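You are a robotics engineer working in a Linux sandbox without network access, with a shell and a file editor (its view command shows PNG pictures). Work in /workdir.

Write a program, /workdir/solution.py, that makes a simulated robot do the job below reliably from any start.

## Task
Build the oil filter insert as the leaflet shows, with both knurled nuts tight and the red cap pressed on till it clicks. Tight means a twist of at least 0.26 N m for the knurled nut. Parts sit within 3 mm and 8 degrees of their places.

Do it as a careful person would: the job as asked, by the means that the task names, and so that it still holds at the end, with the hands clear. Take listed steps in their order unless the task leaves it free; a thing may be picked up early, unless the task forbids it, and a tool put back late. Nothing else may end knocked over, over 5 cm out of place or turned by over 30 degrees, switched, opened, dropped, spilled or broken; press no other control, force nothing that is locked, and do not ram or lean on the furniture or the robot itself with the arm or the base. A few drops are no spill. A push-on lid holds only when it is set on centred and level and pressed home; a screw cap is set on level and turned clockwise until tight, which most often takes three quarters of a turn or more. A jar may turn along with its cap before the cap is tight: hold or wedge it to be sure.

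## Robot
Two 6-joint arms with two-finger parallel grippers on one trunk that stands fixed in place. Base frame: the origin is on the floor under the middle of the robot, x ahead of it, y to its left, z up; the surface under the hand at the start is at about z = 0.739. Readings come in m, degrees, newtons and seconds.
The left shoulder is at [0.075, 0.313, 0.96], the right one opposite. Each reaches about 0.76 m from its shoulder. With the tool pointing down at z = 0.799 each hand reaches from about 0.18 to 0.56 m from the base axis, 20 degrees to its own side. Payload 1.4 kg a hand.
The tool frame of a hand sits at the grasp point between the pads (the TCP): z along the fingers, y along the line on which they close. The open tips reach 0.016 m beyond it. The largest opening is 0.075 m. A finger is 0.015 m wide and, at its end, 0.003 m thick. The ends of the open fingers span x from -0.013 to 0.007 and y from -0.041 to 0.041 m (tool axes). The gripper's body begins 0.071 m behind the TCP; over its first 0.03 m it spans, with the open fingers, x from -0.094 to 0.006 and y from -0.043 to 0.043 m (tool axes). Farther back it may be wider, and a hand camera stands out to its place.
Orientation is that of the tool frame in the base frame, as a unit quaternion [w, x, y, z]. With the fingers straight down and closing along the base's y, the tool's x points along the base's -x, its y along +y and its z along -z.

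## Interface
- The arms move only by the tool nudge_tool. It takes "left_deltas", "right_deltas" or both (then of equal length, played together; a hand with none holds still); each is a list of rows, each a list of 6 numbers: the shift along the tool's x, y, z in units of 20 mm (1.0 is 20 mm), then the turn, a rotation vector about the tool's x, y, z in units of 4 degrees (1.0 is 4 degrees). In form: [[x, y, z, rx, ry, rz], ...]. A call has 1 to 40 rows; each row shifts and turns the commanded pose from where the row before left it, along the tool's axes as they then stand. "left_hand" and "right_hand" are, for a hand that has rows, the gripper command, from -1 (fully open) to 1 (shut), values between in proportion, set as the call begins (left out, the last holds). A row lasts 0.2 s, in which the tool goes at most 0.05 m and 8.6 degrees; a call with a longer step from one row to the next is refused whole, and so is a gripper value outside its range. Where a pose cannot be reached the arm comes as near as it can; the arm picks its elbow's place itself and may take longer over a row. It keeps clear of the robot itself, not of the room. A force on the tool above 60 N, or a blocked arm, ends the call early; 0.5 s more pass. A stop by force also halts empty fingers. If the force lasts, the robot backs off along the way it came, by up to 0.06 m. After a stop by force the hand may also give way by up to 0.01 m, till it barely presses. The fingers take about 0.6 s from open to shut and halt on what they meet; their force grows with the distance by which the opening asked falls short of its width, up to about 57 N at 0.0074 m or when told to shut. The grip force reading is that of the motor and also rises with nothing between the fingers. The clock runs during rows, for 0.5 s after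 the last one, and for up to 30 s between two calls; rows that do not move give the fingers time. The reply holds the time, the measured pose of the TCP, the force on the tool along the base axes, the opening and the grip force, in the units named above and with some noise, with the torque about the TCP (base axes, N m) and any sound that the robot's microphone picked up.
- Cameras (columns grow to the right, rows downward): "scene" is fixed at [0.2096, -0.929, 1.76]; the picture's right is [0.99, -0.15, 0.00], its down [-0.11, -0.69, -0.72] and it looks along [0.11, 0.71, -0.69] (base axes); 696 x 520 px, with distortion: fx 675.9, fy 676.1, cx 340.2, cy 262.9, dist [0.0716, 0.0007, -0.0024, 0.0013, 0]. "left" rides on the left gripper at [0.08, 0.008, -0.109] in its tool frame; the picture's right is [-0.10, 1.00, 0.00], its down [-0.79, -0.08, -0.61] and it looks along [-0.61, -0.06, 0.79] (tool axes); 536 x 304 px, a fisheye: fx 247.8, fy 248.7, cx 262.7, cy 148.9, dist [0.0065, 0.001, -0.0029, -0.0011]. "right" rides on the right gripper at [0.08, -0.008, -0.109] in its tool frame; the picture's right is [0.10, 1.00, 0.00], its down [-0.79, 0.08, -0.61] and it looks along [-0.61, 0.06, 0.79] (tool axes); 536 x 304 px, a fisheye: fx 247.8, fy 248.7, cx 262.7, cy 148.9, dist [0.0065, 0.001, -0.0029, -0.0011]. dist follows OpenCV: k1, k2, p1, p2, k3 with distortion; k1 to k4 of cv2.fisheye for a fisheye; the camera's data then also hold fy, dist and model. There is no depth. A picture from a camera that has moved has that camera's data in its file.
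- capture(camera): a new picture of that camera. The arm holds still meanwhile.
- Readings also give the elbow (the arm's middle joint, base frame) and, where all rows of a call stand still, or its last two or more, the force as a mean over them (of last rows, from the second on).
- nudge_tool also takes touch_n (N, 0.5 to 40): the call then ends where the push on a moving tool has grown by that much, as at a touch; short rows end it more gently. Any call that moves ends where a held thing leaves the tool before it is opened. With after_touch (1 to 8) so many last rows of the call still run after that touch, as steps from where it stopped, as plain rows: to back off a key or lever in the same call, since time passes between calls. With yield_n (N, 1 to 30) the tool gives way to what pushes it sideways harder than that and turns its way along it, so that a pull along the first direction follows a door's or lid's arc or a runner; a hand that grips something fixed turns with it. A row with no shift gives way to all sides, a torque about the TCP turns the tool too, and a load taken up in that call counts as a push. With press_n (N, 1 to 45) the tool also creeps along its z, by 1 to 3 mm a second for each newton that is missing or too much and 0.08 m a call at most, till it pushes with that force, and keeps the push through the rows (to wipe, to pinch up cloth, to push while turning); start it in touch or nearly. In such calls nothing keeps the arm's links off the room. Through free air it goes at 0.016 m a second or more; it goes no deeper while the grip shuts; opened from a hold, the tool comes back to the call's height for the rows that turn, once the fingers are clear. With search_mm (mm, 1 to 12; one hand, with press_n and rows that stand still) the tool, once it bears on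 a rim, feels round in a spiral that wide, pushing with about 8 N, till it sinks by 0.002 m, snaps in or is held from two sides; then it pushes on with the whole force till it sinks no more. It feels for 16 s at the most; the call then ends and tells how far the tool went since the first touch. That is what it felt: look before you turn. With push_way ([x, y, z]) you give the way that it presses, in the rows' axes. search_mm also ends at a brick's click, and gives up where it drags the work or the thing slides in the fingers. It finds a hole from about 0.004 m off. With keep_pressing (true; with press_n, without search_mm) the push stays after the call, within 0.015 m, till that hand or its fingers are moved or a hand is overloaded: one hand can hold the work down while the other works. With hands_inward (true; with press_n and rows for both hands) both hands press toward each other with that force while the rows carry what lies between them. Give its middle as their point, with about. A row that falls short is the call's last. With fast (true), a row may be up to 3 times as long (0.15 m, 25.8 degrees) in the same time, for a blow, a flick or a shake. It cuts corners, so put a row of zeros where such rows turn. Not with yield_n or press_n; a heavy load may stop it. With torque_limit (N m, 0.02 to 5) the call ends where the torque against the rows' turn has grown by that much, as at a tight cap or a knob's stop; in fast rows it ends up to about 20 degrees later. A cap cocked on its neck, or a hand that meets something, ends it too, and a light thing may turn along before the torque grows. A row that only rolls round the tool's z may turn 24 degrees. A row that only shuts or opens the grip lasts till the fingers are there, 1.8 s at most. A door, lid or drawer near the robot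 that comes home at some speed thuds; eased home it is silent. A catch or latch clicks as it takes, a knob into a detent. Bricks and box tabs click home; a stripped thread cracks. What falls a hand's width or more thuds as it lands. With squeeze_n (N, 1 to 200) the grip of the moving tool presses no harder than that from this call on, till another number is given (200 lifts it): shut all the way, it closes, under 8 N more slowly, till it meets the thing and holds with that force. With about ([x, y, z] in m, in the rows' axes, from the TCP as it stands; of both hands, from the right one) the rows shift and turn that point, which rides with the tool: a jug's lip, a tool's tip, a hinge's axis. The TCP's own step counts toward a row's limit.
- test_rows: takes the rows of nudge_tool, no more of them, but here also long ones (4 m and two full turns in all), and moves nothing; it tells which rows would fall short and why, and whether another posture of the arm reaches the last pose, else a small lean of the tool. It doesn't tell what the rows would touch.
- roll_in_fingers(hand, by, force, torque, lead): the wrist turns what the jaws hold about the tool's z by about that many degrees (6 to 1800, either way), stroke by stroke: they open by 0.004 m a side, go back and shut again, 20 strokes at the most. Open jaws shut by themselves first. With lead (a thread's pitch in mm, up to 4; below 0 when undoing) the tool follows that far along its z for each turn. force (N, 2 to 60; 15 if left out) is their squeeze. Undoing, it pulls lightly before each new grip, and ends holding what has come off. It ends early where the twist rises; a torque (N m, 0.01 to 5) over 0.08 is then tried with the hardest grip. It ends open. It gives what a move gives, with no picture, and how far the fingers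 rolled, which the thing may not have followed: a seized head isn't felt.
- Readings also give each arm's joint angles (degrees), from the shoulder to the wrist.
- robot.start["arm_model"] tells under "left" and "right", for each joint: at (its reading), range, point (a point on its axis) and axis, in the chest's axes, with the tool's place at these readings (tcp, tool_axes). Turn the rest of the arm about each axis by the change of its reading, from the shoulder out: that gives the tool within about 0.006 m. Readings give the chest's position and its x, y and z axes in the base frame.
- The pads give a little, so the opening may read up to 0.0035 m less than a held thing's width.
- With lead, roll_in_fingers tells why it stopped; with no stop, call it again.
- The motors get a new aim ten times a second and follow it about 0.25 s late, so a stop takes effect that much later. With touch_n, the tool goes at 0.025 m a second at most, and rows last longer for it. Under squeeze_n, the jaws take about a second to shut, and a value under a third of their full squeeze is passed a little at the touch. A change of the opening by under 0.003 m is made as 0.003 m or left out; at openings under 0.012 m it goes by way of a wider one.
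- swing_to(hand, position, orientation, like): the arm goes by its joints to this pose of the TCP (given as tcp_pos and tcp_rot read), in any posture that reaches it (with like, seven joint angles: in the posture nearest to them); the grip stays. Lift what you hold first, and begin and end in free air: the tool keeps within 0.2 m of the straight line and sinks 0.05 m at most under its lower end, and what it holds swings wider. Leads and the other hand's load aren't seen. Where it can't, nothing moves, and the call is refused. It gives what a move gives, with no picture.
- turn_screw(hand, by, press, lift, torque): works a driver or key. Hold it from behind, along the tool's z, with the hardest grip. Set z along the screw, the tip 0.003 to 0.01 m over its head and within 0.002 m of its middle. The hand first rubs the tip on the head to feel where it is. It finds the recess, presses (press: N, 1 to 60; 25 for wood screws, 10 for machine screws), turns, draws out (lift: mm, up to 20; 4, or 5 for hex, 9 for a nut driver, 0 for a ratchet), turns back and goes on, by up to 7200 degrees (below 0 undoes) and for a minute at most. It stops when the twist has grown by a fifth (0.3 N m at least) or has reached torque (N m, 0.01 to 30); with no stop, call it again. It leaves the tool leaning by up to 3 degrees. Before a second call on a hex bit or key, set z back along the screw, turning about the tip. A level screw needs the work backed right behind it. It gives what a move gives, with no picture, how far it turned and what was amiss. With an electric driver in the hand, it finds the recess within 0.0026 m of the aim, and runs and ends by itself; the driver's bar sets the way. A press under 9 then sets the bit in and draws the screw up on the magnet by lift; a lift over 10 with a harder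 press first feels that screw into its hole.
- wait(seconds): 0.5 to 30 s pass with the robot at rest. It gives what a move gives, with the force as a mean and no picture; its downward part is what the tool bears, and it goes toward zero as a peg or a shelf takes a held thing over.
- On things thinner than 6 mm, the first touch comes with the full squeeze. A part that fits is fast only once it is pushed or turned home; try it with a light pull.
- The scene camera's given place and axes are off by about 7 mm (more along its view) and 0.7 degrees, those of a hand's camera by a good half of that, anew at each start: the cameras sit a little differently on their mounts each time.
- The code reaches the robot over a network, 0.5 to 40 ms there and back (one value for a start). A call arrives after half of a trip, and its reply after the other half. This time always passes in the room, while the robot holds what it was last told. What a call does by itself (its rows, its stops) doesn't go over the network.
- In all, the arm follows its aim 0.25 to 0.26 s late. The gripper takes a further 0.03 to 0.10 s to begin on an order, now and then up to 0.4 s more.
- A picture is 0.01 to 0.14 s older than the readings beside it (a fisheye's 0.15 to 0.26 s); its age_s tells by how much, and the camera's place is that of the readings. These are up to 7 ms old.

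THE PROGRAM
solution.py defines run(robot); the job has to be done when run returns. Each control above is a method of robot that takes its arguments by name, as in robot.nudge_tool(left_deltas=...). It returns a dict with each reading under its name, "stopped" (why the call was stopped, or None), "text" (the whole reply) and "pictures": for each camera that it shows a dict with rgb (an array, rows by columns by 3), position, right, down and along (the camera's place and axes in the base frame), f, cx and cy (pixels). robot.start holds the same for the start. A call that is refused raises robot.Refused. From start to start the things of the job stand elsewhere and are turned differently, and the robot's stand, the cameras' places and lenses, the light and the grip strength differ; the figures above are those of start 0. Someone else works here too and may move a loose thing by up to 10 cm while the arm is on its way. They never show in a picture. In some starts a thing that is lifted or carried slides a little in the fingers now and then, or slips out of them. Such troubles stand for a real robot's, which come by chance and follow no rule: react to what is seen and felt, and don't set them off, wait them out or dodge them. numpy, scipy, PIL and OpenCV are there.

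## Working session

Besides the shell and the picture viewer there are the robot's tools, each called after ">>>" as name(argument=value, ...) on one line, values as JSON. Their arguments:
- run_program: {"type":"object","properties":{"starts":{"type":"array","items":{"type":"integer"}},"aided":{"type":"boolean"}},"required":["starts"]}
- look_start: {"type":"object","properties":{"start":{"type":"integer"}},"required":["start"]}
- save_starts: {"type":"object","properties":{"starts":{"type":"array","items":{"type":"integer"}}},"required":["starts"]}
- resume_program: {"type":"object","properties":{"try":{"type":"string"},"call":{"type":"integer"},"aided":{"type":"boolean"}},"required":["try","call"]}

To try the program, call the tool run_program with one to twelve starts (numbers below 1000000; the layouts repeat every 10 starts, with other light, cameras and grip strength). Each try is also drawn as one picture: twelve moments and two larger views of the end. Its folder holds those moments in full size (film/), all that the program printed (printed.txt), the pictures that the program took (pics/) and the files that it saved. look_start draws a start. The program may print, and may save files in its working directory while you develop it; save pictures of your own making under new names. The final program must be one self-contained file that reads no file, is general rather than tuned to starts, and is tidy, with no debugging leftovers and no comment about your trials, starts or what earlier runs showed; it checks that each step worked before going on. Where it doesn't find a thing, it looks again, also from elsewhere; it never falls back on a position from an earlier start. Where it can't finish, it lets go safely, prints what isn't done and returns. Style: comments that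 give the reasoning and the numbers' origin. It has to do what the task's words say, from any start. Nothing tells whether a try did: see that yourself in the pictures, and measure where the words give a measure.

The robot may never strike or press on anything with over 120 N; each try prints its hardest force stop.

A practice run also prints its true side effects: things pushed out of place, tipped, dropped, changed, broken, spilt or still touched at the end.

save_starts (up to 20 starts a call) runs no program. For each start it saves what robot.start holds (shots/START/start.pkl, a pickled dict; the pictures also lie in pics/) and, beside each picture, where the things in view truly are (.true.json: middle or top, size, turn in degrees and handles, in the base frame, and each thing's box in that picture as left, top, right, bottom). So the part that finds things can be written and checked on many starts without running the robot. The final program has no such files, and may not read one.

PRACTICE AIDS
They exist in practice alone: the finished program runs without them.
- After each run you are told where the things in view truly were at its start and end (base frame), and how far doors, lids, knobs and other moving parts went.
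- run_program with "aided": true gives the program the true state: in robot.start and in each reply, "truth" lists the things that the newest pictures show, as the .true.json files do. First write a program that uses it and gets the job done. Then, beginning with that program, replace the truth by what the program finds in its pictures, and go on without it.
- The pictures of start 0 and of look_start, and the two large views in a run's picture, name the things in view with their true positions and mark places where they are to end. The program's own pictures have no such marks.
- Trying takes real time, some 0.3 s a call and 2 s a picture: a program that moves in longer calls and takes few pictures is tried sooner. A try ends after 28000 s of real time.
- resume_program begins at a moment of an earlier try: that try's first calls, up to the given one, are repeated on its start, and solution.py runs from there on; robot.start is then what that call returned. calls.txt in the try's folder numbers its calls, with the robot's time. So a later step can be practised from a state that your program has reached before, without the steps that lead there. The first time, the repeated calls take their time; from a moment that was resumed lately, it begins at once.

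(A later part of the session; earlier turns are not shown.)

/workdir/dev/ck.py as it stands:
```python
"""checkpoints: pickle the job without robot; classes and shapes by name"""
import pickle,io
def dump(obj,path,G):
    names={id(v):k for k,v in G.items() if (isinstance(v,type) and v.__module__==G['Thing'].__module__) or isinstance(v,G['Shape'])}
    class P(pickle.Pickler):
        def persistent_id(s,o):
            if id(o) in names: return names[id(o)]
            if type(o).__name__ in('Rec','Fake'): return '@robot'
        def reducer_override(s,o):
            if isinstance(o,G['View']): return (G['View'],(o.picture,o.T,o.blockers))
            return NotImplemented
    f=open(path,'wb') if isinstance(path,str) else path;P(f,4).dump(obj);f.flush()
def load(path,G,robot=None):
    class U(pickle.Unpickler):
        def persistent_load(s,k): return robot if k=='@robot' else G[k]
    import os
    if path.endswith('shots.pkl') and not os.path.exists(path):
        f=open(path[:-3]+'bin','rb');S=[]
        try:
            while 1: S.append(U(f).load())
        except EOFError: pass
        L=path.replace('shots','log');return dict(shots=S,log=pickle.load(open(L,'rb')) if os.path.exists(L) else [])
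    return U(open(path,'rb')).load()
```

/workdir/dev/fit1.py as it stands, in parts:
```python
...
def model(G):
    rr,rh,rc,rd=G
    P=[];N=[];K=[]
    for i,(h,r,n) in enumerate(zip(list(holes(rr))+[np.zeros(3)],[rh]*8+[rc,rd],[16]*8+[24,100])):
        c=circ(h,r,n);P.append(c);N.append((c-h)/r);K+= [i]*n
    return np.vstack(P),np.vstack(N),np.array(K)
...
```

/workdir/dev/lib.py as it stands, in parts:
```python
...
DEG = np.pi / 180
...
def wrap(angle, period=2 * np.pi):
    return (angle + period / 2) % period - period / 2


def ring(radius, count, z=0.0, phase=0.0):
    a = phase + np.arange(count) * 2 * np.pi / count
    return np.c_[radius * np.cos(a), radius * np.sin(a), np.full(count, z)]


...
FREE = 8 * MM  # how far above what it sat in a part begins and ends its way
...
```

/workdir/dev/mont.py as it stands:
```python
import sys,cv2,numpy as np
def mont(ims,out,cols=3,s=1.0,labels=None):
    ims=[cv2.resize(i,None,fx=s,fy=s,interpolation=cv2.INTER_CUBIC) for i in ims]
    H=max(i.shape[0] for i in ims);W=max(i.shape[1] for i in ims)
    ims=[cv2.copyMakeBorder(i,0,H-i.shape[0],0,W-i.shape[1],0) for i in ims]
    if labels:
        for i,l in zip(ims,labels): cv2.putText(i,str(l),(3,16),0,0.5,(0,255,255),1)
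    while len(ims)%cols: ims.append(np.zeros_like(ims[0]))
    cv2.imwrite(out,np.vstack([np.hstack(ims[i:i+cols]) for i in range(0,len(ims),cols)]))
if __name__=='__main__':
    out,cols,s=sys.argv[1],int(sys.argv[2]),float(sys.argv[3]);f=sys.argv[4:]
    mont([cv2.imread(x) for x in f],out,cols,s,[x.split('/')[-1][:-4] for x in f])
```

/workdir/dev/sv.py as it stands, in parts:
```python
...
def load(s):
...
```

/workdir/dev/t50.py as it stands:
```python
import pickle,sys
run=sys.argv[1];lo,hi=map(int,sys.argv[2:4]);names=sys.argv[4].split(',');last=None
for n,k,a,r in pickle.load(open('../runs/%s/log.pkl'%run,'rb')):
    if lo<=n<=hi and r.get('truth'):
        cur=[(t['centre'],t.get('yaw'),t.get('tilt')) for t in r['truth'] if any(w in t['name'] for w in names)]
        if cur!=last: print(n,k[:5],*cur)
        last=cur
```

```bash
cd /workdir && cat src/g_space.py src/h_bench.py src/i_plan.py
```

```text
# ---------------------------------------------------------------- clearance and routes

def post_gaps(centres, radii, posts):
    """The least gap between each set of balls (sets x balls x 3) and each post, up to 4 cm."""
    gaps = np.full((len(centres), len(posts)), 40 * MM)
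    x, y, z = np.moveaxis(centres.astype(np.float32), -1, 0)
    reach = (radii + 40 * MM).astype(np.float32)
    for k, (px, py, yaw, length, width, radius, top) in enumerate(posts.tolist()):
        size = reach + (radius + np.hypot(length, width))
        i, j = np.nonzero((z - reach < top) & (abs(x - px) < size) & (abs(y - py) < size))
        if len(i):
            dx, dy, up = x[i, j] - px, y[i, j] - py, z[i, j] - top
            u = abs(dx * np.cos(yaw) + dy * np.sin(yaw)) - length
            v = abs(dy * np.cos(yaw) - dx * np.sin(yaw)) - width
            out = corner_gap(u, v) - radius
            np.minimum.at(gaps[:, k], i, corner_gap(out, up) - radii[j])
    return gaps


def corner_gap(u, v):
    return np.hypot(np.maximum(u, 0), np.maximum(v, 0)) + np.minimum(np.maximum(u, v), 0)


class Space:
    """The room that an arm has among the posts and beside the other arm."""
    APART = 30 * MM  # the robot stops short of its own limbs at about half of this

    def __init__(self, arm, posts, other=None, loaded=True):
        self.arm, self.posts, self.other, self.loaded = arm, posts, other, loaded
        self.others = None
        if other:
            centres, radii = other.balls(other.q, other.width)
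            self.others = centres[radii > 7 * MM], radii[radii > 7 * MM] + self.APART

    def beside(self, thing):
        return Space(self.arm, np.vstack([self.posts, thing.shape.posts(thing.T)]), self.other, False)

    def gaps(self, q, width):
        """For each posture: the gap to each post, under the fingers, under the rest, to the other arm."""
        centres, radii = self.arm.balls(q, width, self.loaded)
        under = centres[..., 2] - radii
        fingers = 2 * len(FINGER_BALLS)
        apart = np.full(len(q), 40 * MM)
        if self.others:
            big = radii > 7 * MM
            between = cdist(centres[:, big].reshape(-1, 3), self.others[0]) - self.others[1]
            apart = (between.min(1).reshape(len(q), -1) - radii[big]).min(1)
        return np.c_[post_gaps(centres, radii, self.posts), under[:, :fingers].min(1),
                     under[:, fingers:].min(1), apart]

    def clearance(self, q, width):
        return self.gaps(np.atleast_2d(q), width).min(1)

    def route(self, goal, width, rng):
        """Corner postures of a short clear way to goal, as wide as can be had, or None.

        Near its two ends the way may be as tight as these ends are."""
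        ends = np.array([self.arm.q, goal])
        tight = self.clearance(ends, width) - 2 * MM

        def advance(a, b):
            """How much of the straight leg from a to b is clear (0 to 1)."""
            leg = np.linspace(a, b, int(stride(a, b) / (8 * MM)) + 3)[1:]
            wanted = np.minimum((tight + 0.1 * stride(leg[:, None], ends)).min(1), margin * MM)
            return np.logical_and.accumulate(self.clearance(leg, width) >= wanted).mean()

        for count, margin in ((30, 22), (100, 14), (250, 9), (700, 5)):
            way = joined_trees(ends, self.cloud(ends, count, rng), advance)
            if way:
                return shortened(shortened(way[::-1], advance)[::-1], advance)[1:]
        return None

    def cloud(self, ends, count, rng):
        """Postures straight above and behind the two ends, and count more about the way between."""
        poses = [shifted(T, (up * EZ - back * unit(T[:3, 2] * [1, 1, 0])) * MM)
                 for back, up in grid([0, 30, 90], [170, 100, 45]) for T in self.arm.model.tool(ends)]
        T = self.arm.model.tool(ends[0] + np.outer(rng.uniform(-0.3, 1.3, count).clip(0, 1), ends[1] - ends[0]))
        size = rng.uniform(0.3, 1, (count, 1))
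        shift = rng.uniform([-0.16, -0.1, -0.03], [0.05, 0.1, 0.25], (count, 3)) * size
        swing = Rotation.from_rotvec(rng.normal([0, -0.2, 0], [0.2, 0.3, 0.4], (count, 3)) * size)
        q, room = self.arm.model.joints(np.vstack([poses, pose(T[:, :3, 3] + shift, swing.as_matrix() @ T[:, :3, :3])]))
        return q[room > 1 * DEG]


def stride(a, b):
    """About how far the hand goes between two postures."""
    return norm((a - b) * [0.55, 0.5, 0.45, 0.28, 0.22, 0.14], axis=-1)


def joined_trees(ends, cloud, advance):
    """Grows a tree of clear legs from each end, by turns toward the cloud and toward each other."""
    def grow(tree, target):
        branch = tree[np.argmin(stride(np.array([branch[-1] for branch in tree]), target))]
        share = advance(branch[-1], target)
        if share > 0:
            branch = branch + [branch[-1] + (target - branch[-1]) * (1 if share == 1 else 0.8 * share)]
            tree.append(branch)
        return branch, share == 1

    trees = [[[end]] for end in ends]
    for target, side in itertools.product([ends[1], *cloud], (0, 1)):
        branch, _ = grow(trees[side], target)
        other, met = grow(trees[1 - side], branch[-1])
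        if met:
            return (branch + other[-2::-1])[::1 - 2 * side]
    return None


def shortened(way, advance):
    """The way with each corner put as far along it as a clear leg reaches."""
    marks = [way[0]] + [q for a, b in zip(way, way[1:]) for q in np.linspace(a, b, int(stride(a, b) / 0.06) + 2)[1:]]
    kept = [0]
    while kept[-1] < len(marks) - 1:
        at = kept[-1]
        kept.append(next((k for k in range(len(marks) - 1, at + 1, -1) if advance(marks[at], marks[k]) == 1), at + 1))
    return [marks[k] for k in kept]


# ---------------------------------------------------------------- the bench as the robot knows it

WORK_AREA = ((-0.25, -0.47), (0.29, 0.495))  # the part of the bench that belongs to this job
SEEN = 0.5  # a thing that is there shows 0.65 to 0.9 of its outline, and chance edges up to 0.4


def level_shifts(most):
    side = np.arange(-most, most + 1e-6, 0.5 * MM)
    return grid(side, side, [0.0])


class Bench:
    """Both arms, what they have found on the bench, and the ways of looking at it."""
    FIRST_GUESS = np.array([0.53, 0.03, 0.737])  # the middle of the bench's work area, in the robot's frame
    # Until the bench has been looked over, the hands stay short of its back and above all of it:
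    # the tallest part in its rack is 0.167 high.
    UNSEEN = np.vstack([post((0, 0), 2.0, 0.2), post((0.6, 0), 0, 0.5, (0.5, 2))])

    def __init__(self, robot):
        self.rng = np.random.default_rng(0)
        self.arms = [Arm(robot, name, self.FIRST_GUESS) for name in ("left", "right")]
        self.fixed = [Thing(BASE, np.eye(4)), Thing(BASE_FOOT, np.eye(4))]
        self.fixed += [Thing(ROD, upright([*place, DISC_TOP])) for place in ROD_PLACES]
        # A seat on the base or a slot in a rack is filled when it is among the things.
        self.seats = [Thing(shape, upright([*place, foot * MM]), depth * MM, mouth * MM)
                      for shape, places, foot, depth, mouth in STEPS for place in places]
        self.things, self.slots, self.views = list(self.fixed), [], []
        self.fences = self.UNSEEN

    def other(self, arm):
        return self.arms[arm is self.arms[0]]

    def posts(self, arm, without=()):
        stand = arm.model.stand
        # The robot's own platform is 0.24 x 0.84 m and ends 0.067 m under the shoulders.
        platform = post(point(stand, [-0.02, -0.3 * arm.side, 0]), 20 * MM, stand[2, 3] - 0.05,
                        (0.12, 0.42), yaw_of(stand))
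        return np.vstack([platform, self.fences] + [t.shape.posts(t.T) for t in self.standing(without)])

    def standing(self, without=()):
        return [t for t in self.things if t not in without and all(t is not arm.held for arm in self.arms)]

    def space(self, arm, without=()):
        return Space(arm, self.posts(arm, without), self.other(arm))

    def go(self, arm, goal, opening=None):
        """Takes the arm to a posture. The fingers change to opening at whichever end has room."""
        space = self.space(arm)
        early = opening if opening and space.clearance(arm.q, opening) > 10 * MM else None
        corners = space.route(goal, early or arm.width, self.rng)
        if corners is None:
            raise Trouble(f"the {arm.name} arm finds no clear way")
        arm.follow(corners, opening=early)
        if opening != early:
            arm.rest(3, opening=opening)

    def outlooks(self, arm, low, high, count=4000):
        """Postures with the tool between the corners low and high, turned in many ways."""
        place = self.rng.uniform(low, high, (count, 3))
        away = place - arm.model.stand[:3, 3]
        swing, lean, roll = self.rng.uniform([-60, 0, -50], [60, 65, 50], (count, 3)).T * DEG
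        R = attitude(np.arctan2(away[:, 1], away[:, 0]) + swing, lean) @ turn(2, roll)
        q, room = arm.model.joints(pose(place, R))
        return q[room > 4 * DEG]

    def roomy(self, arm, q):
        return q[self.space(arm).clearance(q, OPEN) > 20 * MM]

    def in_sight(self, arm, q, points, border=12):
        """Which points the hand's camera would have in its picture at each posture, and from how far."""
        lens = View(arm.first_picture, np.eye(4), hand_blockers(arm.width, arm.model.mount))
        seen = apply(inv(arm.model.camera(q)), points)
        sight = lens.framed(lens.pixels(seen), border)
        sight[sight] = lens.sees(seen[sight])
        return sight, norm(seen, axis=-1)

    def columns(self, without=()):
        """All that can hide something from a camera."""
        held = [Thing(arm.held.shape, arm.carried) for arm in self.arms if arm.held and arm.held not in without]
        return np.vstack([t.shape.columns(shifted(t.T, -2 * MM * EZ), MM) for t in self.standing(without) + held])

    def sight_base(self, arm, view):
        """Improves the arm's model, and with it the view's pose, where the view shows the base."""
        prior, columns = arm.model.base_belief(arm.q), self.columns()
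        doubt = np.sqrt(np.diag(np.linalg.inv(prior)))[:3].max()
        start = coarse_base(view, min(3 * doubt + 6 * MM, 0.18)) if doubt > 2 * MM else np.eye(4)
        fit = Fit([view], lambda v, T: BASE.outline(v, T, carry_columns(T, columns)), np.eye(4), prior, start,
                  (7, 5, 3, 2, 1.5, 1.5) if doubt > 2 * MM else (3, 2, 1.5, 1.5))
        if fit.count < 60 or fit.support < 0.6:
            return False
        arm.model.add_base(arm.q, view.T, fit)
        view.T = arm.model.camera(arm.q)
        return True

    def sight_fingers(self, arm, views):
        """The fingers in the hand's own pictures tell how its camera sits."""
        own = [View(view.picture, arm.model.mount) for view in views]
        outline = lambda view, T: carried(T, finger_outline(arm.width))
        side = np.arange(-12, 13) * MM
        start, _ = best_pose(own[:3], outline, np.eye(4), pose(grid(side, side, side[::2])))
        fit = Fit(own, outline, np.eye(4), belief(6 * MM, 0.6 * DEG), start)
        if fit.support < 0.5:
            raise Trouble(f"the {arm.name} camera does not show the fingers")
        arm.model.add_fingers(arm.model.mount, fit)

    def calibrate(self, arm, wanted=9):
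        """Looks at the base from the postures that tell the most about the arm."""
        views = []
        for _ in range(3 * wanted):
            # Until the base has been seen, its place is in doubt by a hand's width.
            rim = ring(80 * MM, 8, DISC_TOP) * (1 if views else [1.6, 2, 1])
            q = self.outlooks(arm, [-0.3, -0.35, 0.23], [0.06, 0.35, 0.36], 20000)
            eye = arm.model.camera(q)[:, :3, 3] - DISC_TOP * EZ
            q = q[(norm(eye, axis=1) < 0.43) & (eye[:, 2] > 0.58 * norm(eye, axis=1))]
            q = self.roomy(arm, q[np.argsort(-self.in_sight(arm, q, rim)[0].sum(1))[:80]])
            q = q[:50 if views else 1]
            gain = [arm.model.news(posture) - stride(posture, arm.q) for posture in q]
            self.go(arm, q[np.argmax(gain)])
            view = arm.look()
            if self.sight_base(arm, view):
                views.append((arm.q, view))
            if len(views) == wanted:
                break
        else:
            raise Trouble(f"the {arm.name} camera does not find the base")
        self.sight_fingers(arm, [view for _, view in views])
        for q, view in views:
            view.T = arm.model.camera(q)
            self.views.append(view)

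    def survey(self, arm, spots, times=2, most=8):
        """Takes pictures until each of the spots has been seen that many times from near by."""
        seen = np.zeros(len(spots))
        for view in self.views:
            seen += view.sees(spots, self.columns()) & (norm(spots - view.eye, axis=1) < 0.45)
        low, high = spots[:, 1].min() - 0.1, spots[:, 1].max() + 0.1
        q = self.roomy(arm, self.outlooks(arm, [-0.32, low, 0.23], [0.08, high, 0.34]))
        sight, far = self.in_sight(arm, q, spots)
        sight &= (far < 0.45) & (arm.model.camera(q)[:, 2:3, 3] - spots[:, 2] > 0.55 * far)
        eyes = arm.model.camera(q)[:, :3, 3]
        for _ in range(most):
            gain = sight @ np.maximum(times - seen, 0) ** 2
            if gain.max() < 0.02 * len(spots):
                break
            best = np.argmax(gain * (1 - 0.3 * stride(q, arm.q)))
            self.go(arm, q[best])
            view = arm.look()
            self.sight_base(arm, view)
            self.views.append(view)
            seen += sight[best] & view.sees(spots, self.columns())
            sight[norm(eyes - eyes[best], axis=1) < 60 * MM] = False

    def locate(self, thing, views, shifts, spread):
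        """Fits a thing that is where it was noted, or at one of the shifts, give or take spread."""
        shape, columns = thing.shape, self.columns([thing])
        outline = lambda view, T: shape.outline(view, T, columns)
        views = sorted(views, key=lambda view: -len(outline(view, thing.T)) / norm(view.eye - thing.middle) ** 2)[:4]
        start, _ = best_pose(views, outline, thing.T, shifted(thing.T, shifts))
        swing = 5 * DEG if shape.period or abs(thing.T[2, 2]) < 0.9 else 1e-4
        return Fit(views, outline, start, belief(spread, [2e-3, 2e-3, swing]), windows=(3, 2, 1.5, 1.5))

    def lacking(self, shape):
        return KIT[shape] - sum(thing.shape is shape for thing in self.things)

    def find(self, shape, zone=WORK_AREA):
        """Adds to the things those lacking of this shape that stand upright in the zone."""
        columns = self.columns()
        face = shape.edges[abs(shape.edges[:, 2] - shape.face) < MM]
        yaws = np.arange(0, shape.period + 1e-6, 2 * MM / norm(face[:, :2], axis=1).max())
        on_bench = belief([3 * MM, 3 * MM, 0.3 * MM], [1e-4, 1e-4, 3 * DEG if shape.period else 1e-4])
        chart, fits = Chart(self.views, *zone, shape.face, columns), []
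        spots, hue = shape.paint or (face[:, :3], np.zeros(3))
        score = lambda T: chart.edges_met(carried(T, face)) + chart.painted(apply(T, spots), hue)
        for T in chart.peaks(score, yaws, KIT[shape] + 5, max(shape.radius / 2, 8 * MM)):
            near = [view for view in self.views if norm(view.eye - T[:3, 3]) < 0.5]
            fit = Fit(near, lambda v, T: shape.outline(v, T, columns), T, on_bench, windows=(3, 2, 1.5))
            if fit.support > SEEN and shape.tint(near, fit.T, columns) > 0.45:
                fits.append(fit)
        for fit in sorted(fits, key=lambda fit: -fit.support):
            if self.lacking(shape) > 0 and self.elbow_room(Thing(shape, fit.T)) > -6 * MM:
                note('found ' + shape.name[:4], np.r_[fit.T[:3, 3], 0, 0, 0], int(fit.support * 100))
                self.things.append(Thing(shape, fit.T))

    def elbow_room(self, thing):
        """The least gap between a thing and all others."""
        posts = np.vstack([self.fences] + [t.shape.posts(t.T) for t in self.standing([thing])])
        balls = thing.shape.balls
        return post_gaps(apply(thing.T[None], balls[:, :3]), balls[:, 3], posts).min()

    def check_seats(self, step):
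        """Notes which seats are filled, up to those of the step's shape. What is under a part that
        is there cannot have left; a part that sits too high counts as a loose one."""
        self.things = self.fixed + [seat for seat in self.seats if seat in self.things or seat.shape is step]
        there = []
        for seat in self.things[:len(self.fixed) - 1:-1]:
            if any(norm((other.place - seat.place)[:2]) < other.shape.radius for other in there):
                continue
            fit = self.locate(seat, self.views, np.outer(np.arange(-9 * MM, seat.depth, MM), EZ), MM)
            note('seat ' + seat.shape.name[:4], offset(fit.T, seat.T), int(fit.support * 100))
            high = fit.T[2, 3] - seat.place[2]
            if fit.support > SEEN and high < 4 * MM:
                there.append(seat)
                continue
            self.things.remove(seat)
            if fit.support > SEEN:
                self.things.append(Thing(seat.shape, fit.T, seat.depth - high))

    def check_slots(self):
        self.slots = [Thing(shape, rack.T @ pose(np.array(place) * MM), depth * MM)
                      for rack in self.things for shape, place, depth in STOWAGE.get(rack.shape, ())]
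        likely = [slot for slot in self.slots if self.lacking(slot.shape) > 0]
        self.things += likely
        for slot in likely:
            fit = self.locate(slot, self.views, level_shifts(2 * MM), MM)
            note('slot ' + slot.shape.name[:4], offset(fit.T, slot.T), int(fit.support * 100))
            if fit.support < SEEN:
                self.things.remove(slot)

    def find_leaflet(self):
        """The white leaflet is about 0.42 x 0.3 m and leans back; a flight of steps covers it."""
        foot, columns = line_edge(-0.21 * EY, 0.21 * EY, -EX), self.columns()
        chart = Chart(self.views, (0.04, -0.45), (0.3, 0.45), 0, columns)
        T = chart.peaks(lambda T: chart.edges_met(carried(T, foot)), np.arange(-25, 25, 0.4) * DEG, 1, 0.05)[0]
        shift, lean = grid(np.arange(150, 280) * MM, np.arange(15, 45, 0.5) * DEG).T
        sides = []
        for out in (EY, -EY):
            edge = line_edge(0 * EZ, 0.12 * EZ, out, -1)
            outline = lambda view, T: carried(T, edge)[view.sees(apply(T, edge[:, :3]), columns)]
            sides.append(best_pose(self.views, outline, T @ pose(0.21 * out, turn(1, 30 * DEG)),
                                   T @ pose(np.outer(shift, out), turn(1, lean)))[0])
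        sheet, half = np.mean(sides, 0), norm(offset(*sides)[:3]) / 2
        note('leaflet', offset(T, T), *lean_of(np.array(sides)) / DEG, half * 2e3)
        steps = [post(point(sheet, z * EZ) + 0.2 * T[:3, 0], 0, (z + 0.035) * sheet[2, 2], (0.2, half), yaw_of(T))
                 for z in np.arange(10) * 0.035]
        # Left and right of the work area lie the things of other jobs, the taller ones toward the back.
        (_, right), (_, left) = WORK_AREA
        self.fences = np.vstack(steps + [post((x, y), 0, top, (0.25, 0.3))
                                         for y in (right - 0.28, left + 0.31) for x, top in ((0, 0.04), (0.31, 0.15))])

    def take_stock(self, step):
        """Notes anew all that the views show: on the base, in the racks and loose on the bench."""
        self.check_seats(step)
        if step is None:
            self.find_leaflet()
        self.find(RACK)
        self.find(HOLDER)
        self.check_slots()
        for shape in (PLATE, GEAR, BUSH, NUT, CAP):
            if self.lacking(shape) > 0:
                self.find(shape)

    def look_around(self, step=None):
        """Looks over the whole work area, and again from elsewhere while something is lacking."""
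        for times in (2, 4):
            for arm in self.arms:
                self.stand_aside(self.other(arm))
                self.survey(arm, grid(np.arange(-0.24, 0.17, 0.04), np.arange(0, 0.5, 0.04) * arm.side, [0.015]), times)
            self.take_stock(step)
            if max(map(self.lacking, KIT)) <= 0:
                break
        self.views = []

    def stand_aside(self, arm):
        place = arm.model.stand[:3, 3] * [1, 1, 0] + [0.27, 0.17 * arm.side, 0.3]
        goal = arm.model.joints(pose(place, attitude(30 * DEG * arm.side, 25 * DEG)))[0]
        if abs(goal - arm.q).max() > 3 * DEG:
            self.go(arm, goal)

    def get_ready(self):
        for arm in self.arms:
            place = arm.tool[:3, 3]
            arm.glide(pose([*place[:2], max(place[2], 0.26)], attitude(0, 12 * DEG)), 20 * MM, opening=OPEN)
        for arm in self.arms:
            self.stand_aside(arm)
        for arm in self.arms:
            self.calibrate(arm)
            if arm is self.arms[0]:
                other = self.other(arm)
                other.model.given_stand = pose(point(arm.model.stand, other.foot - arm.foot))
                other.model.solve()
            self.stand_aside(arm)


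# ---------------------------------------------------------------- choosing grasps
# A grasp is given by the height along the part, the lean from its axis, and the spin about it.

LEANS, SPINS = np.arange(-175, 181, 5) * DEG, np.arange(48) * 7.5 * DEG
WIDE, NARROW = 6.5 * MM, 4 * MM  # gap between each open finger and the part: on taking, on letting go
FREE = 8 * MM  # how far above what it sat in a part begins and ends its way


def grasp_poses(shape):
    """Tool poses in the part's frame (holds x leans x spins)."""
    poses, along, beside = [], np.cos(LEANS), abs(np.sin(LEANS))
    for hold in shape.holds:
        # Near its top, a part is taken by the middle of the finger's tip; lower down, by the whole
        # pad. From the side, the tips end short of the bench on which it may lie.
        beyond = np.where(beside > 0.85, np.minimum(shape.width_at(hold) / 2 - (2 + 2 * abs(along)) * MM, 8 * MM),
                          8 * MM if hold > shape.height - 16 * MM else 14 * MM)
        tip = beyond * abs(along) + 5 * MM * beside + 2.5 * MM
        height = np.where(along > 0, np.maximum(hold, shape.floor + tip), np.minimum(hold, shape.height - tip))
        back = pose(MM * EX + np.outer(beyond - FINGERTIP[2], EZ))
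        poses.append(pose(height[:, None, None] * EZ, attitude(SPINS, LEANS[:, None])) @ back[:, None])
    return np.array(poses)


def discomfort(gaps, room):
    """0 with 6 mm to spare all round and 10 degrees at each joint; about 1 for each that is used up."""
    cost = (np.clip(1 - gaps / (6 * MM), 0, None) ** 2).sum(-1) + np.clip(1 - room / (10 * DEG), 0, None) ** 2
    return np.where((gaps.min(-1) > 0.5 * MM) & (room > 0), cost, np.inf)


def rate_poses(space, tools, rise, opening, leeway=0.0):
    """The cost of each tool pose, from which the tool also has to go straight up by rise."""
    cost = np.full(tools.shape[:-2], np.inf)
    fit = tools[..., 2, 2] < -np.cos(68 * DEG)
    q, room = space.arm.model.joints(tools[fit])
    room = np.minimum(room, space.arm.model.joints(shifted(tools[fit], rise * EZ))[1])
    fit[fit] = room > 0
    if fit.any():
        q = q[room > 0]
        # The wrist is calibrated best about its middle.
        twist = 0.04 * ((q[:, 4] - np.pi / 2) ** 2 + q[:, 5] ** 2)
        cost[fit] = discomfort(space.gaps(q, opening) + leeway, room[room > 0]) + twist
    return cost


def rate_grasps(space, thing, gap):
    """The cost of each grasp on a thing where it is, or where it is to go."""
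    shape = thing.shape
    space = space.beside(thing)
    return np.array([rate_poses(space, thing.T @ tools, thing.depth + FREE, shape.width_at(hold) + 2 * gap)
                     for hold, tools in zip(shape.holds, grasp_poses(shape))])


def best_grasp(shape, taking, leaving):
    """The cost and the index of the grasp that suits both taking and leaving a part best."""
    alike = round(2 * np.pi / shape.period) if shape.period else len(SPINS)
    leaving = np.tile(leaving.reshape(*leaving.shape[:2], alike, -1).min(2), alike)
    # A steep hand sees the part's foot and hardly sags. A low hold gives that foot a short
    # lever, and leaves a part that slides some length to slide on.
    holds = shape.holds[:, None, None]
    cost = taking + leaving + (LEANS[:, None] - 15 * DEG) ** 2 + 4 * holds + 0.2 * (holds > shape.height - 20 * MM)
    return cost.min(), np.unravel_index(cost.argmin(), cost.shape)


def way_out(space, T, opening):
    """A pose straight behind or above T at which the open fingers are well clear of everything."""
    start = space.clearance(space.arm.model.joints(T)[0], opening)[0]
    lengths, options = np.arange(5, 101, 5) * MM, []
    for up, back in ((1, 0), (1, 1), (0, 1), (-0.4, 1)):
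        poses = shifted(T, lengths[:, None] * unit(up * EZ - back * T[:3, 2]))
        q, room = space.arm.model.joints(poses)
        gaps = space.clearance(q, opening)
        open_way = np.logical_and.accumulate((room > 0) & (gaps > min(start, 4 * MM) - MM))
        merit = np.minimum(gaps, 15 * MM) - 0.1 * abs(lengths - 45 * MM) + 0.01 * np.minimum(room, 5 * DEG)
        options += zip(merit[open_way], poses[open_way])
    if not options:
        raise Trouble("the hand has no way out")
    return max(options, key=lambda option: option[0])[1]
```

```bash
cd /workdir/dev && cat sv.py && cat > t53.py <<'E'
from sv import *
import glob,sys
for pre in sys.argv[1:]:
  for f in sorted(glob.glob('../runs/%s*/log.pkl'%pre)):
    d=f[:-7]
    try:
        c=sorted(glob.glob(d+'ck*.pkl'),key=lambda s:int(s.split('ck')[-1][:-4]))[0];J=ck.load(c,vars(lib))
        v=J['arms'][0].model.stand[:3,3]-J['arms'][1].model.stand[:3,3];yaw=90-np.arctan2(v[1],v[0])/DEG
    except Exception as e: print(d,e);continue
    L=pickle.load(open(f,'rb'));H=[]
    for n,k,a,r in L:
        if not isinstance(r,dict) or not r.get('truth'): continue
        T={t['name']:t for t in r['truth']}
        if 'bronze bush' not in T or 'drive shaft' not in T: continue
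        b,s=T['bronze bush'],T['drive shaft']
        S=(np.array(s['centre'])-b['centre'])*1e3-[0,0,69]
        if not H and (np.hypot(*S[:2])>8 or S[2]>45): continue
        H.append((n,int(b['yaw']),int(round(S[2])),int(s['yaw'])))
    out=[];last=None
    for n,y,z,sy in H:
        if last is None or abs(y-last)>2: out.append('%d:%.0f/%d(%d)'%(n,wrap(y-yaw,30),wrap(sy-y,30),z));last=y
    if H: print(f.split('/')[2],'base %.1f'%yaw,' '.join(out[:7]),'..',H[-1][0])
E
python3 t53.py 032 033 034; ls ../runs/022_start10 ../runs/017_start4 | head -40
```

```text
import os;os.environ['OMP_NUM_THREADS']='1'
import lib,time,pickle
from lib import *
from mont import mont
np.set_printoptions(precision=2,suppress=True,linewidth=200)
SC=np.r_[[1e3]*3,[1/DEG]*3]
def load(s):
    d=pickle.load(open(f'/workdir/runs/009_start{s}/survey.pkl','rb'))
    V=[View(*v) for v in d['views']];M=[]
    for m in d['models']:
        a=ArmModel.__new__(ArmModel);a.__dict__=m;M.append(a)
    F=[np.array([.06,.3,.96]),np.array([.06,-.3,.96])];a,b=M[0].stand[:3,3],M[1].stand[:3,3]
    yaw=np.arctan2(*(a-b)[[1,0]])-np.pi/2;W=upright((a+b)/2,yaw)@pose(-(F[0]+F[1])/2)
    if os.path.exists('/workdir/tmp/W.pkl'): W=pickle.load(open('/workdir/tmp/W.pkl','rb'))[s];yaw=yaw_of(W)
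    tr=[(t['name'],point(W,t['centre']),t.get('yaw',0)*DEG+yaw) for t in d['truth']]
    return V,M,W,tr,d
def draw(v,outline,s=3,box=None,col=(0,255,0),gam=1):
    uv=v.pixels(outline[:,:3]);c=uv.mean(0) if len(uv) else v.size/2
    w,h=box if box else (int(np.ptp(uv[:,0]))+24,int(np.ptp(uv[:,1]))+24)
    A=np.array([[s,0,(w/2-c[0])*s],[0,s,(h/2-c[1])*s]])
    im=cv2.warpAffine(((v.picture['rgb'][...,::-1]/255.)**gam*255).astype(np.uint8),A,(int(w*s),int(h*s)),flags=cv2.INTER_CUBIC)
    for u in uv@A[:,:2].T+A[:,2]: cv2.circle(im,tuple((u*8).round().astype(int).tolist()),6,col,-1,cv2.LINE_AA,3)
    return im
def side(v,c,w,lo,hi,s=4,axis=EZ,gam=.7,marks=True):
    """picture laid on the upright plane through c facing the camera; s px per mm"""
    x=unit(np.cross(c-v.eye,axis));us=np.arange(-w,w,1/s)*MM;zs=np.arange(hi,lo,-1/s)*MM
    P=c+us[None,:,None]*x+zs[:,None,None]*axis
    im=cv2.remap(((v.picture['rgb'][...,::-1]/255.)**gam*255).astype(np.uint8),v.pixels(P).astype(np.float32),None,cv2.INTER_CUBIC)
    for z in range(int(np.ceil(lo/10))*10,int(hi),10):
        y=int((hi-z)*s);cv2.line(im,(0,y),(8,y),(0,255,255));cv2.putText(im,str(z),(9,y+4),0,.35,(0,255,255))
    e=v.eye-c-axis*(lo+hi)/2e3;cv2.putText(im,'d%d e%d'%(norm(e)*1e3,np.arcsin(e@axis/norm(e))/DEG),(40,12),0,.4,(255,255,0));return im
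import ck
def bench(s,cls=None,path=None):
    cls=cls or Bench;b=cls.__new__(cls);b.__dict__=ck.load(path or f'/workdir/tmp/ck{s}.pkl',vars(lib));return b
032_start0 base 3.6 152:14/-14(32) .. 1171
032_start28 base -3.6 168:-7/10(36) .. 1030
033_start30 base 3.5 152:-11/12(32) 801:-4/0(0) .. 856
033_start31 base -3.4 156:7/-8(32) .. 1632
033_start32 base 0.7 152:10/-10(33) 159:5/-8(4) .. 958
033_start33 base 2.9 152:-7/8(34) 161:-4/5(2) 162:-11/14(0) 816:-6/10(0) 827:11/0(0) .. 918
033_start34 base -3.6 153:-3/3(33) 162:-12/1(1) 163:4/-9(0) 164:-4/-11(15) .. 1222
033_start35 base -2.0 274:-13/12(30) 686:13/12(1) 687:-11/9(-59) 688:10/-5(-114) .. 1490
033_start36 base -2.9 153:-11/12(35) 222:-9/-12(-810) .. 1258
033_start37 base 5.6 152:-6/6(32) 838:-6/5(0) 880:13/11(9) .. 1636
033_start38 base -3.5 155:-12/12(35) .. 880
033_start39 base 5.5 155:-14/-13(25) 185:-1/7(30) 186:-2/8(27) 187:-12/-13(26) 188:-2/7(28) 189:-6/11(39) 193:7/-2(33) .. 1006
034_start31 base -3.4 279:7/-8(33) 303:-5/14(0) .. 303
034_start32 base 0.7 271:11/-13(33) .. 399
034_start33 base 2.9 271:-13/14(37) 320:10/13(-96) .. 320
034_start34 base -3.7 276:2/-2(33) 285:-8/-11(5) 286:3/2(5) 287:7/12(6) 288:-8/11(3) 290:-3/-9(24) 297:8/10(0) .. 451
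034_start38 base -3.6 277:-12/14(30) 285:-5/-15(4) 286:13/-10(11) 287:-1/5(23) 289:2/2(18) 298:-2/6(10) 299:-12/-14(10) .. 410
034_start39 base 5.5 278:-15/14(31) 292:-14/-15(11) 293:6/-7(6) 294:-13/8(33) 295:-8/4(24) .. 408
../runs/017_start4:
calls.txt
ck102.pkl
ck126.pkl
ck150.pkl
ck174.pkl
ck201.pkl
ck226.pkl
ck251.pkl
ck283.pkl
ck309.pkl
ck334.pkl
ck358.pkl
ck384.pkl
ck409.pkl
ck434.pkl
film
film.png
log.txt
pics
printed.txt
shots.pkl
solution.py

../runs/022_start10:
calls.txt
ck105.pkl
ck133.pkl
ck162.pkl
ck190.pkl
ck222.pkl
ck249.pkl
ck278.pkl
ck306.pkl
ck355.pkl
ck383.pkl
ck414.pkl
ck447.pkl
ck503.pkl
ck537.pkl
```

```bash
cd /workdir/dev && cat > t54.py <<'E'
import pickle,sys,numpy as np
for run in sys.argv[1:]:
    L=pickle.load(open('../runs/%s/log.pkl'%run,'rb'));E=dict(pickle.load(open('../runs/%s/exp.pkl'%run,'rb')))
    last=None
    for n,k,a,r in L:
        if n in E and r.get('truth'):
            tag=E[n];T=r['truth'];b=[t for t in T if 'bush' in t['name']][0]
            if tag[0]=='s': continue
            t=min([t for t in T if tag[:4] in t['name']],key=lambda t:np.hypot(*(np.array(t['centre'])-b['centre'])[:2]))
            if tag[:4]!=last: print('\n',run,tag[:4],end=' ');last=tag[:4]
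            print('%d'%t['yaw'],end=' ')
E
python3 t54.py 034_start{33,34,39,31,32,38}; echo; python3 t50.py 034_start33 311 320 bush,shaft;python3 t50.py 034_start34 280 286 bush,shaft; python3 t50.py 034_start38 280 286 bush,shaft; python3 t50.py 034_start39 284 293 bush,shaft;python3 t50.py 034_start31 298 304 bush,shaft
```

```text
 034_start33 bush -11 -11 -11 -10 -11 -11 -10 -10 -10 -10 -10 -11 -10 -10 -10 -10 -10 -11 -10 -10 -10 -10 -10 -10 -10 -10 -10 -10 -10 -10 
 034_start33 cand -101 -101 -101 -101 -101 -101 -101 -101 -101 -101 -101 -101 -101 -101 -101 -101 -101 -101 -101 -101 -101 -101 -101 -101 -101 -101 -101 -101 -101 -101 -101 -101 -101 -101 -101 -101 -101 -101 -101 -101 
 034_start34 bush -92 -92 -92 -92 -92 -92 -92 -92 -91 -92 -92 -92 -92 -92 -92 -92 -92 -92 -92 -92 -92 -92 -92 -92 -92 -92 -92 -92 -92 -92 
 034_start34 cand -124 -124 -124 -124 -124 -124 -124 -125 -125 -124 -124 -124 -125 -124 -124 -124 -124 -125 -124 -124 -124 -125 -125 -124 -125 -125 -125 -125 -124 -125 -125 -124 -125 -125 -125 -125 -125 -125 -125 -125 
 034_start39 bush -69 -69 -69 -70 -69 -69 -69 -69 -69 -69 -69 -69 -69 -69 -69 -69 -69 -69 -70 -69 -69 -69 -69 -69 -70 -69 -69 -69 -69 -69 
 034_start39 cand -71 -70 -70 -70 -71 -71 -71 -71 -71 -71 -71 -71 -71 -71 -71 -71 -71 -71 -71 -71 -71 -71 -71 -71 -71 -71 -71 -71 -71 -71 -71 -71 -71 -71 -71 -71 -71 -71 -71 -71 
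 034_start31 bush -116 -117 -116 -117 -116 -116 -116 -116 -116 -116 -116 -117 -117 -116 -116 -116 -116 -116 -116 -116 -116 -116 -116 -116 -116 -116 -116 -116 -116 -116 
 034_start31 cand -90 -89 -89 -90 -90 -90 -90 -90 -90 -90 -90 -90 -90 -90 -90 -90 -90 -90 -89 -90 -90 -90 -90 -90 -90 -90 -90 -90 -90 -90 -90 -90 -90 -90 -90 -90 -90 -90 -90 -90 
 034_start32 bush -169 -169 -168 -169 -169 -168 -169 -168 -168 -168 -168 -169 -168 -169 -169 -168 -168 -169 -169 -169 -168 -168 -168 -168 -168 -168 -168 -168 -169 -168 
 034_start32 cand -113 -113 -113 -113 -113 -113 -113 -113 -113 -114 -113 -113 -113 -113 -113 -113 -113 -113 -113 -113 -113 -114 -114 -113 -114 -114 -113 -114 -113 -113 -113 -113 -114 -113 -113 -114 -113 -114 -113 -114 
 034_start38 bush 134 134 134 134 134 134 134 134 135 134 134 134 134 134 134 134 134 133 134 134 134 134 134 134 133 134 134 134 134 134 
 034_start38 cand -62 -62 -62 -62 -62 -62 -62 -62 -62 -62 -62 -62 -62 -62 -62 -62 -62 -62 -62 -62 -62 -62 -62 -62 -62 -62 -62 -62 -62 -62 -62 -62 -62 -62 -62 -62 -62 -62 -62 -62 
311 nudge ([0.47, 0.142, 0.768], -10.0, 0) ([0.47, 0.142, 0.837], -176.0, 0)
312 nudge ([0.47, 0.142, 0.768], -10.0, 0) ([0.469, 0.143, 0.837], -176.0, 0)
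313 nudge ([0.471, 0.142, 0.768], -10.0, 0) ([0.471, 0.143, 0.838], -176.0, 1)
314 nudge ([0.471, 0.142, 0.768], -10.0, 0) ([0.471, 0.143, 0.842], -176.0, 1)
315 nudge ([0.47, 0.141, 0.768], -10.0, 0) ([0.468, 0.143, 0.843], -176.0, 2)
316 nudge ([0.47, 0.141, 0.768], -10.0, 0) ([0.47, 0.144, 0.843], -176.0, 2)
317 nudge ([0.47, 0.141, 0.768], -9.0, 0) ([0.467, 0.143, 0.843], -176.0, 3)
318 nudge ([0.47, 0.143, 0.768], -10.0, 0) ([0.469, 0.145, 0.843], -176.0, 3)
319 nudge ([0.47, 0.141, 0.768], -9.0, 0) ([0.47, 0.139, 0.843], -176.0, 2)
320 nudge ([0.523, 0.132, 0.79], -137.0, 111) ([0.581, 0.099, 0.763], 86.0, 113)
280 nudge ([0.476, -0.004, 0.773], -92.0, 0) ([0.477, -0.005, 0.868], -94.0, 0)
281 nudge ([0.476, -0.005, 0.773], -92.0, 0) ([0.476, -0.005, 0.863], -94.0, 0)
282 nudge ([0.476, -0.005, 0.773], -92.0, 0) ([0.477, -0.006, 0.857], -94.0, 0)
283 nudge ([0.477, -0.005, 0.773], -92.0, 0) ([0.477, -0.005, 0.851], -94.0, 0)
284 nudge ([0.477, -0.005, 0.773], -92.0, 0) ([0.477, -0.005, 0.847], -94.0, 0)
285 nudge ([0.477, -0.004, 0.773], -132.0, 0) ([0.478, -0.005, 0.847], -143.0, 1)
286 nudge ([0.476, -0.005, 0.789], 59.0, 6) ([0.478, -0.005, 0.863], -29.0, 2)
280 nudge ([0.51, 0.003, 0.776], 134.0, 0) ([0.51, 0.002, 0.874], -93.0, 0)
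281 nudge ([0.51, 0.002, 0.776], 134.0, 0) ([0.51, 0.002, 0.867], -92.0, 0)
282 nudge ([0.509, 0.002, 0.776], 134.0, 0) ([0.51, 0.002, 0.861], -92.0, 0)
283 nudge ([0.51, 0.002, 0.776], 134.0, 0) ([0.51, 0.003, 0.855], -92.0, 0)
284 nudge ([0.51, 0.002, 0.776], 134.0, 0) ([0.51, 0.002, 0.85], -92.0, 0)
285 nudge ([0.51, 0.002, 0.784], 141.0, 3) ([0.514, -0.002, 0.857], -84.0, 4)
286 nudge ([0.509, 0.002, 0.791], 129.0, 3) ([0.516, -0.002, 0.871], -91.0, 6)
284 nudge ([0.561, -0.042, 0.778], -71.0, 0) ([0.561, -0.043, 0.859], -85.0, 0)
285 nudge ([0.561, -0.042, 0.778], -70.0, 0) ([0.561, -0.043, 0.856], -85.0, 0)
286 nudge ([0.561, -0.042, 0.778], -70.0, 0) ([0.561, -0.043, 0.851], -85.0, 0)
287 nudge ([0.561, -0.042, 0.778], -70.0, 0) ([0.561, -0.043, 0.848], -85.0, 0)
288 nudge ([0.561, -0.042, 0.778], -70.0, 0) ([0.561, -0.043, 0.847], -85.0, 0)
289 nudge ([0.561, -0.042, 0.778], -70.0, 0) ([0.562, -0.043, 0.852], -85.0, 0)
290 nudge ([0.561, -0.042, 0.778], -70.0, 0) ([0.563, -0.042, 0.849], -85.0, 1)
291 nudge ([0.561, -0.041, 0.778], -70.0, 0) ([0.562, -0.041, 0.852], -85.0, 1)
292 nudge ([0.561, -0.042, 0.783], -98.0, 8) ([0.566, -0.044, 0.863], -83.0, 3)
293 nudge ([0.559, -0.042, 0.794], 42.0, 2) ([0.561, -0.041, 0.869], -85.0, 2)
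298 nudge ([0.587, 0.0, 0.772], -117.0, 0) ([0.588, -0.001, 0.845], 176.0, 0)
299 nudge ([0.587, 0.0, 0.772], -117.0, 0) ([0.588, 0.001, 0.843], 176.0, 1)
300 nudge ([0.587, -0.001, 0.772], -117.0, 0) ([0.587, -0.001, 0.844], 176.0, 0)
301 nudge ([0.587, 0.0, 0.772], -117.0, 0) ([0.588, 0.0, 0.844], 176.0, 1)
302 nudge ([0.587, -0.001, 0.772], -117.0, 0) ([0.587, -0.001, 0.843], 176.0, 0)
303 nudge ([0.582, -0.007, 0.789], -98.0, 0) ([0.581, -0.007, 0.858], 126.0, 1)
```

```bash
cd /workdir/dev
python3 t50.py 033_start37 876 890 bush,shaft,gear,cap; python3 t50.py 033_start33 810 828 bush,shaft,gear; python3 t50.py 033_start35 680 688 bush,shaft,plate;  python3 t50.py 034_start32 365 380 bush,shaft; ls ../runs/033_start3{2,3,8}/ck*|tr '\n' ' '|sed 's/..\/runs\/033_//g'
```

```text
876 nudge ([0.523, 0.093, 0.781], 60.0, 0) ([0.524, 0.093, 0.85], -85.0, 0) ([0.523, 0.093, 0.913], -177.0, 0) ([0.524, 0.093, 0.929], 38.0, 0)
877 nudge ([0.523, 0.093, 0.781], 60.0, 0) ([0.524, 0.093, 0.85], -85.0, 0) ([0.523, 0.093, 0.913], -177.0, 0) ([0.523, 0.094, 0.929], 38.0, 0)
880 nudge ([0.523, 0.093, 0.781], 79.0, 0) ([0.524, 0.094, 0.859], -90.0, 1) ([0.524, 0.094, 0.922], 180.0, 1) ([0.525, 0.094, 0.937], 37.0, 1)
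810 nudge ([0.469, 0.142, 0.768], 22.0, 0) ([0.469, 0.143, 0.837], -144.0, 0) ([0.469, 0.141, 0.917], -76.0, 0)
811 nudge ([0.469, 0.142, 0.768], 22.0, 0) ([0.469, 0.143, 0.837], -144.0, 0) ([0.47, 0.142, 0.917], -76.0, 0)
812 nudge ([0.469, 0.142, 0.768], 22.0, 0) ([0.469, 0.142, 0.837], -144.0, 0) ([0.469, 0.142, 0.913], -76.0, 0)
813 nudge ([0.469, 0.142, 0.768], 22.0, 0) ([0.47, 0.142, 0.837], -145.0, 1) ([0.47, 0.142, 0.913], -76.0, 0)
814 nudge ([0.469, 0.142, 0.768], 22.0, 0) ([0.469, 0.143, 0.837], -145.0, 0) ([0.469, 0.143, 0.914], -77.0, 0)
815 nudge ([0.47, 0.143, 0.768], 24.0, 0) ([0.47, 0.143, 0.838], -168.0, 0) ([0.47, 0.142, 0.915], -78.0, 3)
816 nudge ([0.47, 0.143, 0.768], 147.0, 0) ([0.47, 0.142, 0.837], -23.0, 0) ([0.47, 0.141, 0.918], -79.0, 1)
817 nudge ([0.47, 0.143, 0.768], 147.0, 0) ([0.47, 0.142, 0.837], -23.0, 0) ([0.469, 0.143, 0.934], -79.0, 1)
818 nudge ([0.47, 0.143, 0.768], 147.0, 0) ([0.47, 0.142, 0.837], -23.0, 0) ([0.469, 0.142, 0.959], -98.0, 1)
821 nudge ([0.47, 0.143, 0.768], 147.0, 0) ([0.47, 0.142, 0.837], -23.0, 0) ([0.468, 0.142, 0.934], -96.0, 0)
822 nudge ([0.47, 0.143, 0.768], 147.0, 0) ([0.47, 0.142, 0.837], -23.0, 0) ([0.47, 0.143, 0.921], -96.0, 0)
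823 nudge ([0.47, 0.143, 0.768], 147.0, 0) ([0.47, 0.142, 0.837], -23.0, 0) ([0.469, 0.144, 0.916], -96.0, 1)
824 nudge ([0.47, 0.143, 0.768], 147.0, 0) ([0.47, 0.142, 0.837], -23.0, 0) ([0.469, 0.143, 0.914], -96.0, 1)
825 nudge ([0.47, 0.142, 0.768], 148.0, 0) ([0.47, 0.142, 0.837], -22.0, 0) ([0.47, 0.142, 0.912], -97.0, 0)
826 nudge ([0.47, 0.142, 0.768], 148.0, 0) ([0.47, 0.142, 0.837], -22.0, 0) ([0.469, 0.142, 0.913], -97.0, 1)
827 nudge ([0.47, 0.142, 0.768], 74.0, 0) ([0.469, 0.142, 0.837], 74.0, 0) ([0.47, 0.142, 0.917], -97.0, 3)
828 nudge ([0.47, 0.142, 0.768], 74.0, 0) ([0.469, 0.142, 0.837], 74.0, 0) ([0.469, 0.142, 0.919], -97.0, 2)
680 wait ([0.54, 0.016, 0.775], 164.0, 0) ([0.54, 0.015, 0.843], 177.0, 0) ([0.538, 0.014, 0.961], 87.0, 1)
682 nudge ([0.54, 0.016, 0.775], 164.0, 0) ([0.54, 0.015, 0.843], 177.0, 0) ([0.54, 0.015, 0.938], 87.0, 1)
683 nudge ([0.54, 0.016, 0.775], 164.0, 0) ([0.54, 0.015, 0.843], 177.0, 0) ([0.538, 0.017, 0.928], 87.0, 0)
684 nudge ([0.54, 0.016, 0.775], 164.0, 0) ([0.54, 0.015, 0.843], 177.0, 0) ([0.54, 0.017, 0.929], 87.0, 0)
685 nudge ([0.54, 0.016, 0.775], 164.0, 0) ([0.54, 0.015, 0.843], 177.0, 0) ([0.539, 0.016, 0.924], 87.0, 0)
686 nudge ([0.539, 0.016, 0.776], 161.0, 1) ([0.542, 0.016, 0.846], 53.0, 2) ([0.544, 0.015, 0.921], 87.0, 3)
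687 nudge ([0.545, 0.031, 0.795], 167.0, 90) ([0.464, 0.056, 0.805], 26.0, 74) ([0.408, 0.117, 0.827], -105.0, 101)
688 nudge ([0.546, 0.046, 0.792], -172.0, 68) ([0.386, 0.017, 0.747], -27.0, 92) ([0.377, 0.138, 0.75], -124.0, 173)
365 nudge ([0.563, 0.067, 0.77], -168.0, 0) ([0.565, 0.066, 0.84], 178.0, 1)
366 nudge ([0.563, 0.067, 0.77], -167.0, 0) ([0.564, 0.065, 0.847], 178.0, 2)
367 nudge ([0.563, 0.067, 0.77], -167.0, 0) ([0.56, 0.065, 0.842], 179.0, 3)
368 nudge ([0.563, 0.067, 0.771], -167.0, 0) ([0.563, 0.061, 0.846], 178.0, 5)
369 nudge ([0.564, 0.068, 0.77], -168.0, 0) ([0.565, 0.062, 0.846], 178.0, 5)
370 nudge ([0.564, 0.068, 0.77], -168.0, 0) ([0.563, 0.063, 0.845], 178.0, 4)
371 nudge ([0.564, 0.068, 0.77], -167.0, 0) ([0.569, 0.069, 0.845], 178.0, 5)
372 nudge ([0.564, 0.068, 0.771], -168.0, 1) ([0.57, 0.068, 0.845], 178.0, 5)
373 nudge ([0.563, 0.067, 0.77], -167.0, 0) ([0.561, 0.067, 0.842], 179.0, 2)
374 nudge ([0.563, 0.068, 0.77], -167.0, 0) ([0.559, 0.068, 0.844], 179.0, 3)
375 nudge ([0.563, 0.067, 0.77], -167.0, 0) ([0.564, 0.071, 0.845], 179.0, 3)
376 nudge ([0.564, 0.068, 0.771], -168.0, 1) ([0.569, 0.063, 0.846], 178.0, 6)
377 nudge ([0.563, 0.067, 0.77], -167.0, 0) ([0.56, 0.066, 0.842], 179.0, 3)
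378 nudge ([0.563, 0.068, 0.77], -167.0, 0) ([0.568, 0.064, 0.847], 178.0, 5)
379 nudge ([0.563, 0.069, 0.77], -167.0, 0) ([0.56, 0.069, 0.844], 178.0, 3)
380 nudge ([0.563, 0.067, 0.77], -166.0, 0) ([0.566, 0.07, 0.844], 178.0, 4)
start32/ck109.pkl start32/ck137.pkl start32/ck168.pkl start32/ck195.pkl start32/ck236.pkl start32/ck264.pkl start32/ck293.pkl start32/ck327.pkl start32/ck354.pkl start32/ck385.pkl start32/ck413.pkl start32/ck447.pkl start32/ck530.pkl start32/ck559.pkl start32/ck586.pkl start32/ck691.pkl start32/ck719.pkl start32/ck870.pkl start32/ck900.pkl start32/ck926.pkl start33/ck109.pkl start33/ck137.pkl start33/ck169.pkl start33/ck196.pkl start33/ck223.pkl start33/ck251.pkl start33/ck278.pkl start33/ck305.pkl start33/ck332.pkl start33/ck363.pkl start33/ck394.pkl start33/ck430.pkl start33/ck518.pkl start33/ck559.pkl start33/ck586.pkl start33/ck668.pkl start33/ck696.pkl start33/ck777.pkl start33/ck857.pkl start33/ck884.pkl start38/ck109.pkl start38/ck137.pkl start38/ck170.pkl start38/ck200.pkl start38/ck228.pkl start38/ck256.pkl start38/ck284.pkl start38/ck312.pkl start38/ck342.pkl start38/ck370.pkl start38/ck397.pkl start38/ck434.pkl start38/ck520.pkl start38/ck551.pkl start38/ck578.pkl start38/ck730.pkl start38/ck758.pkl start38/ck839.pkl start38/ck866.pkl start38/ck893.pkl 
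```

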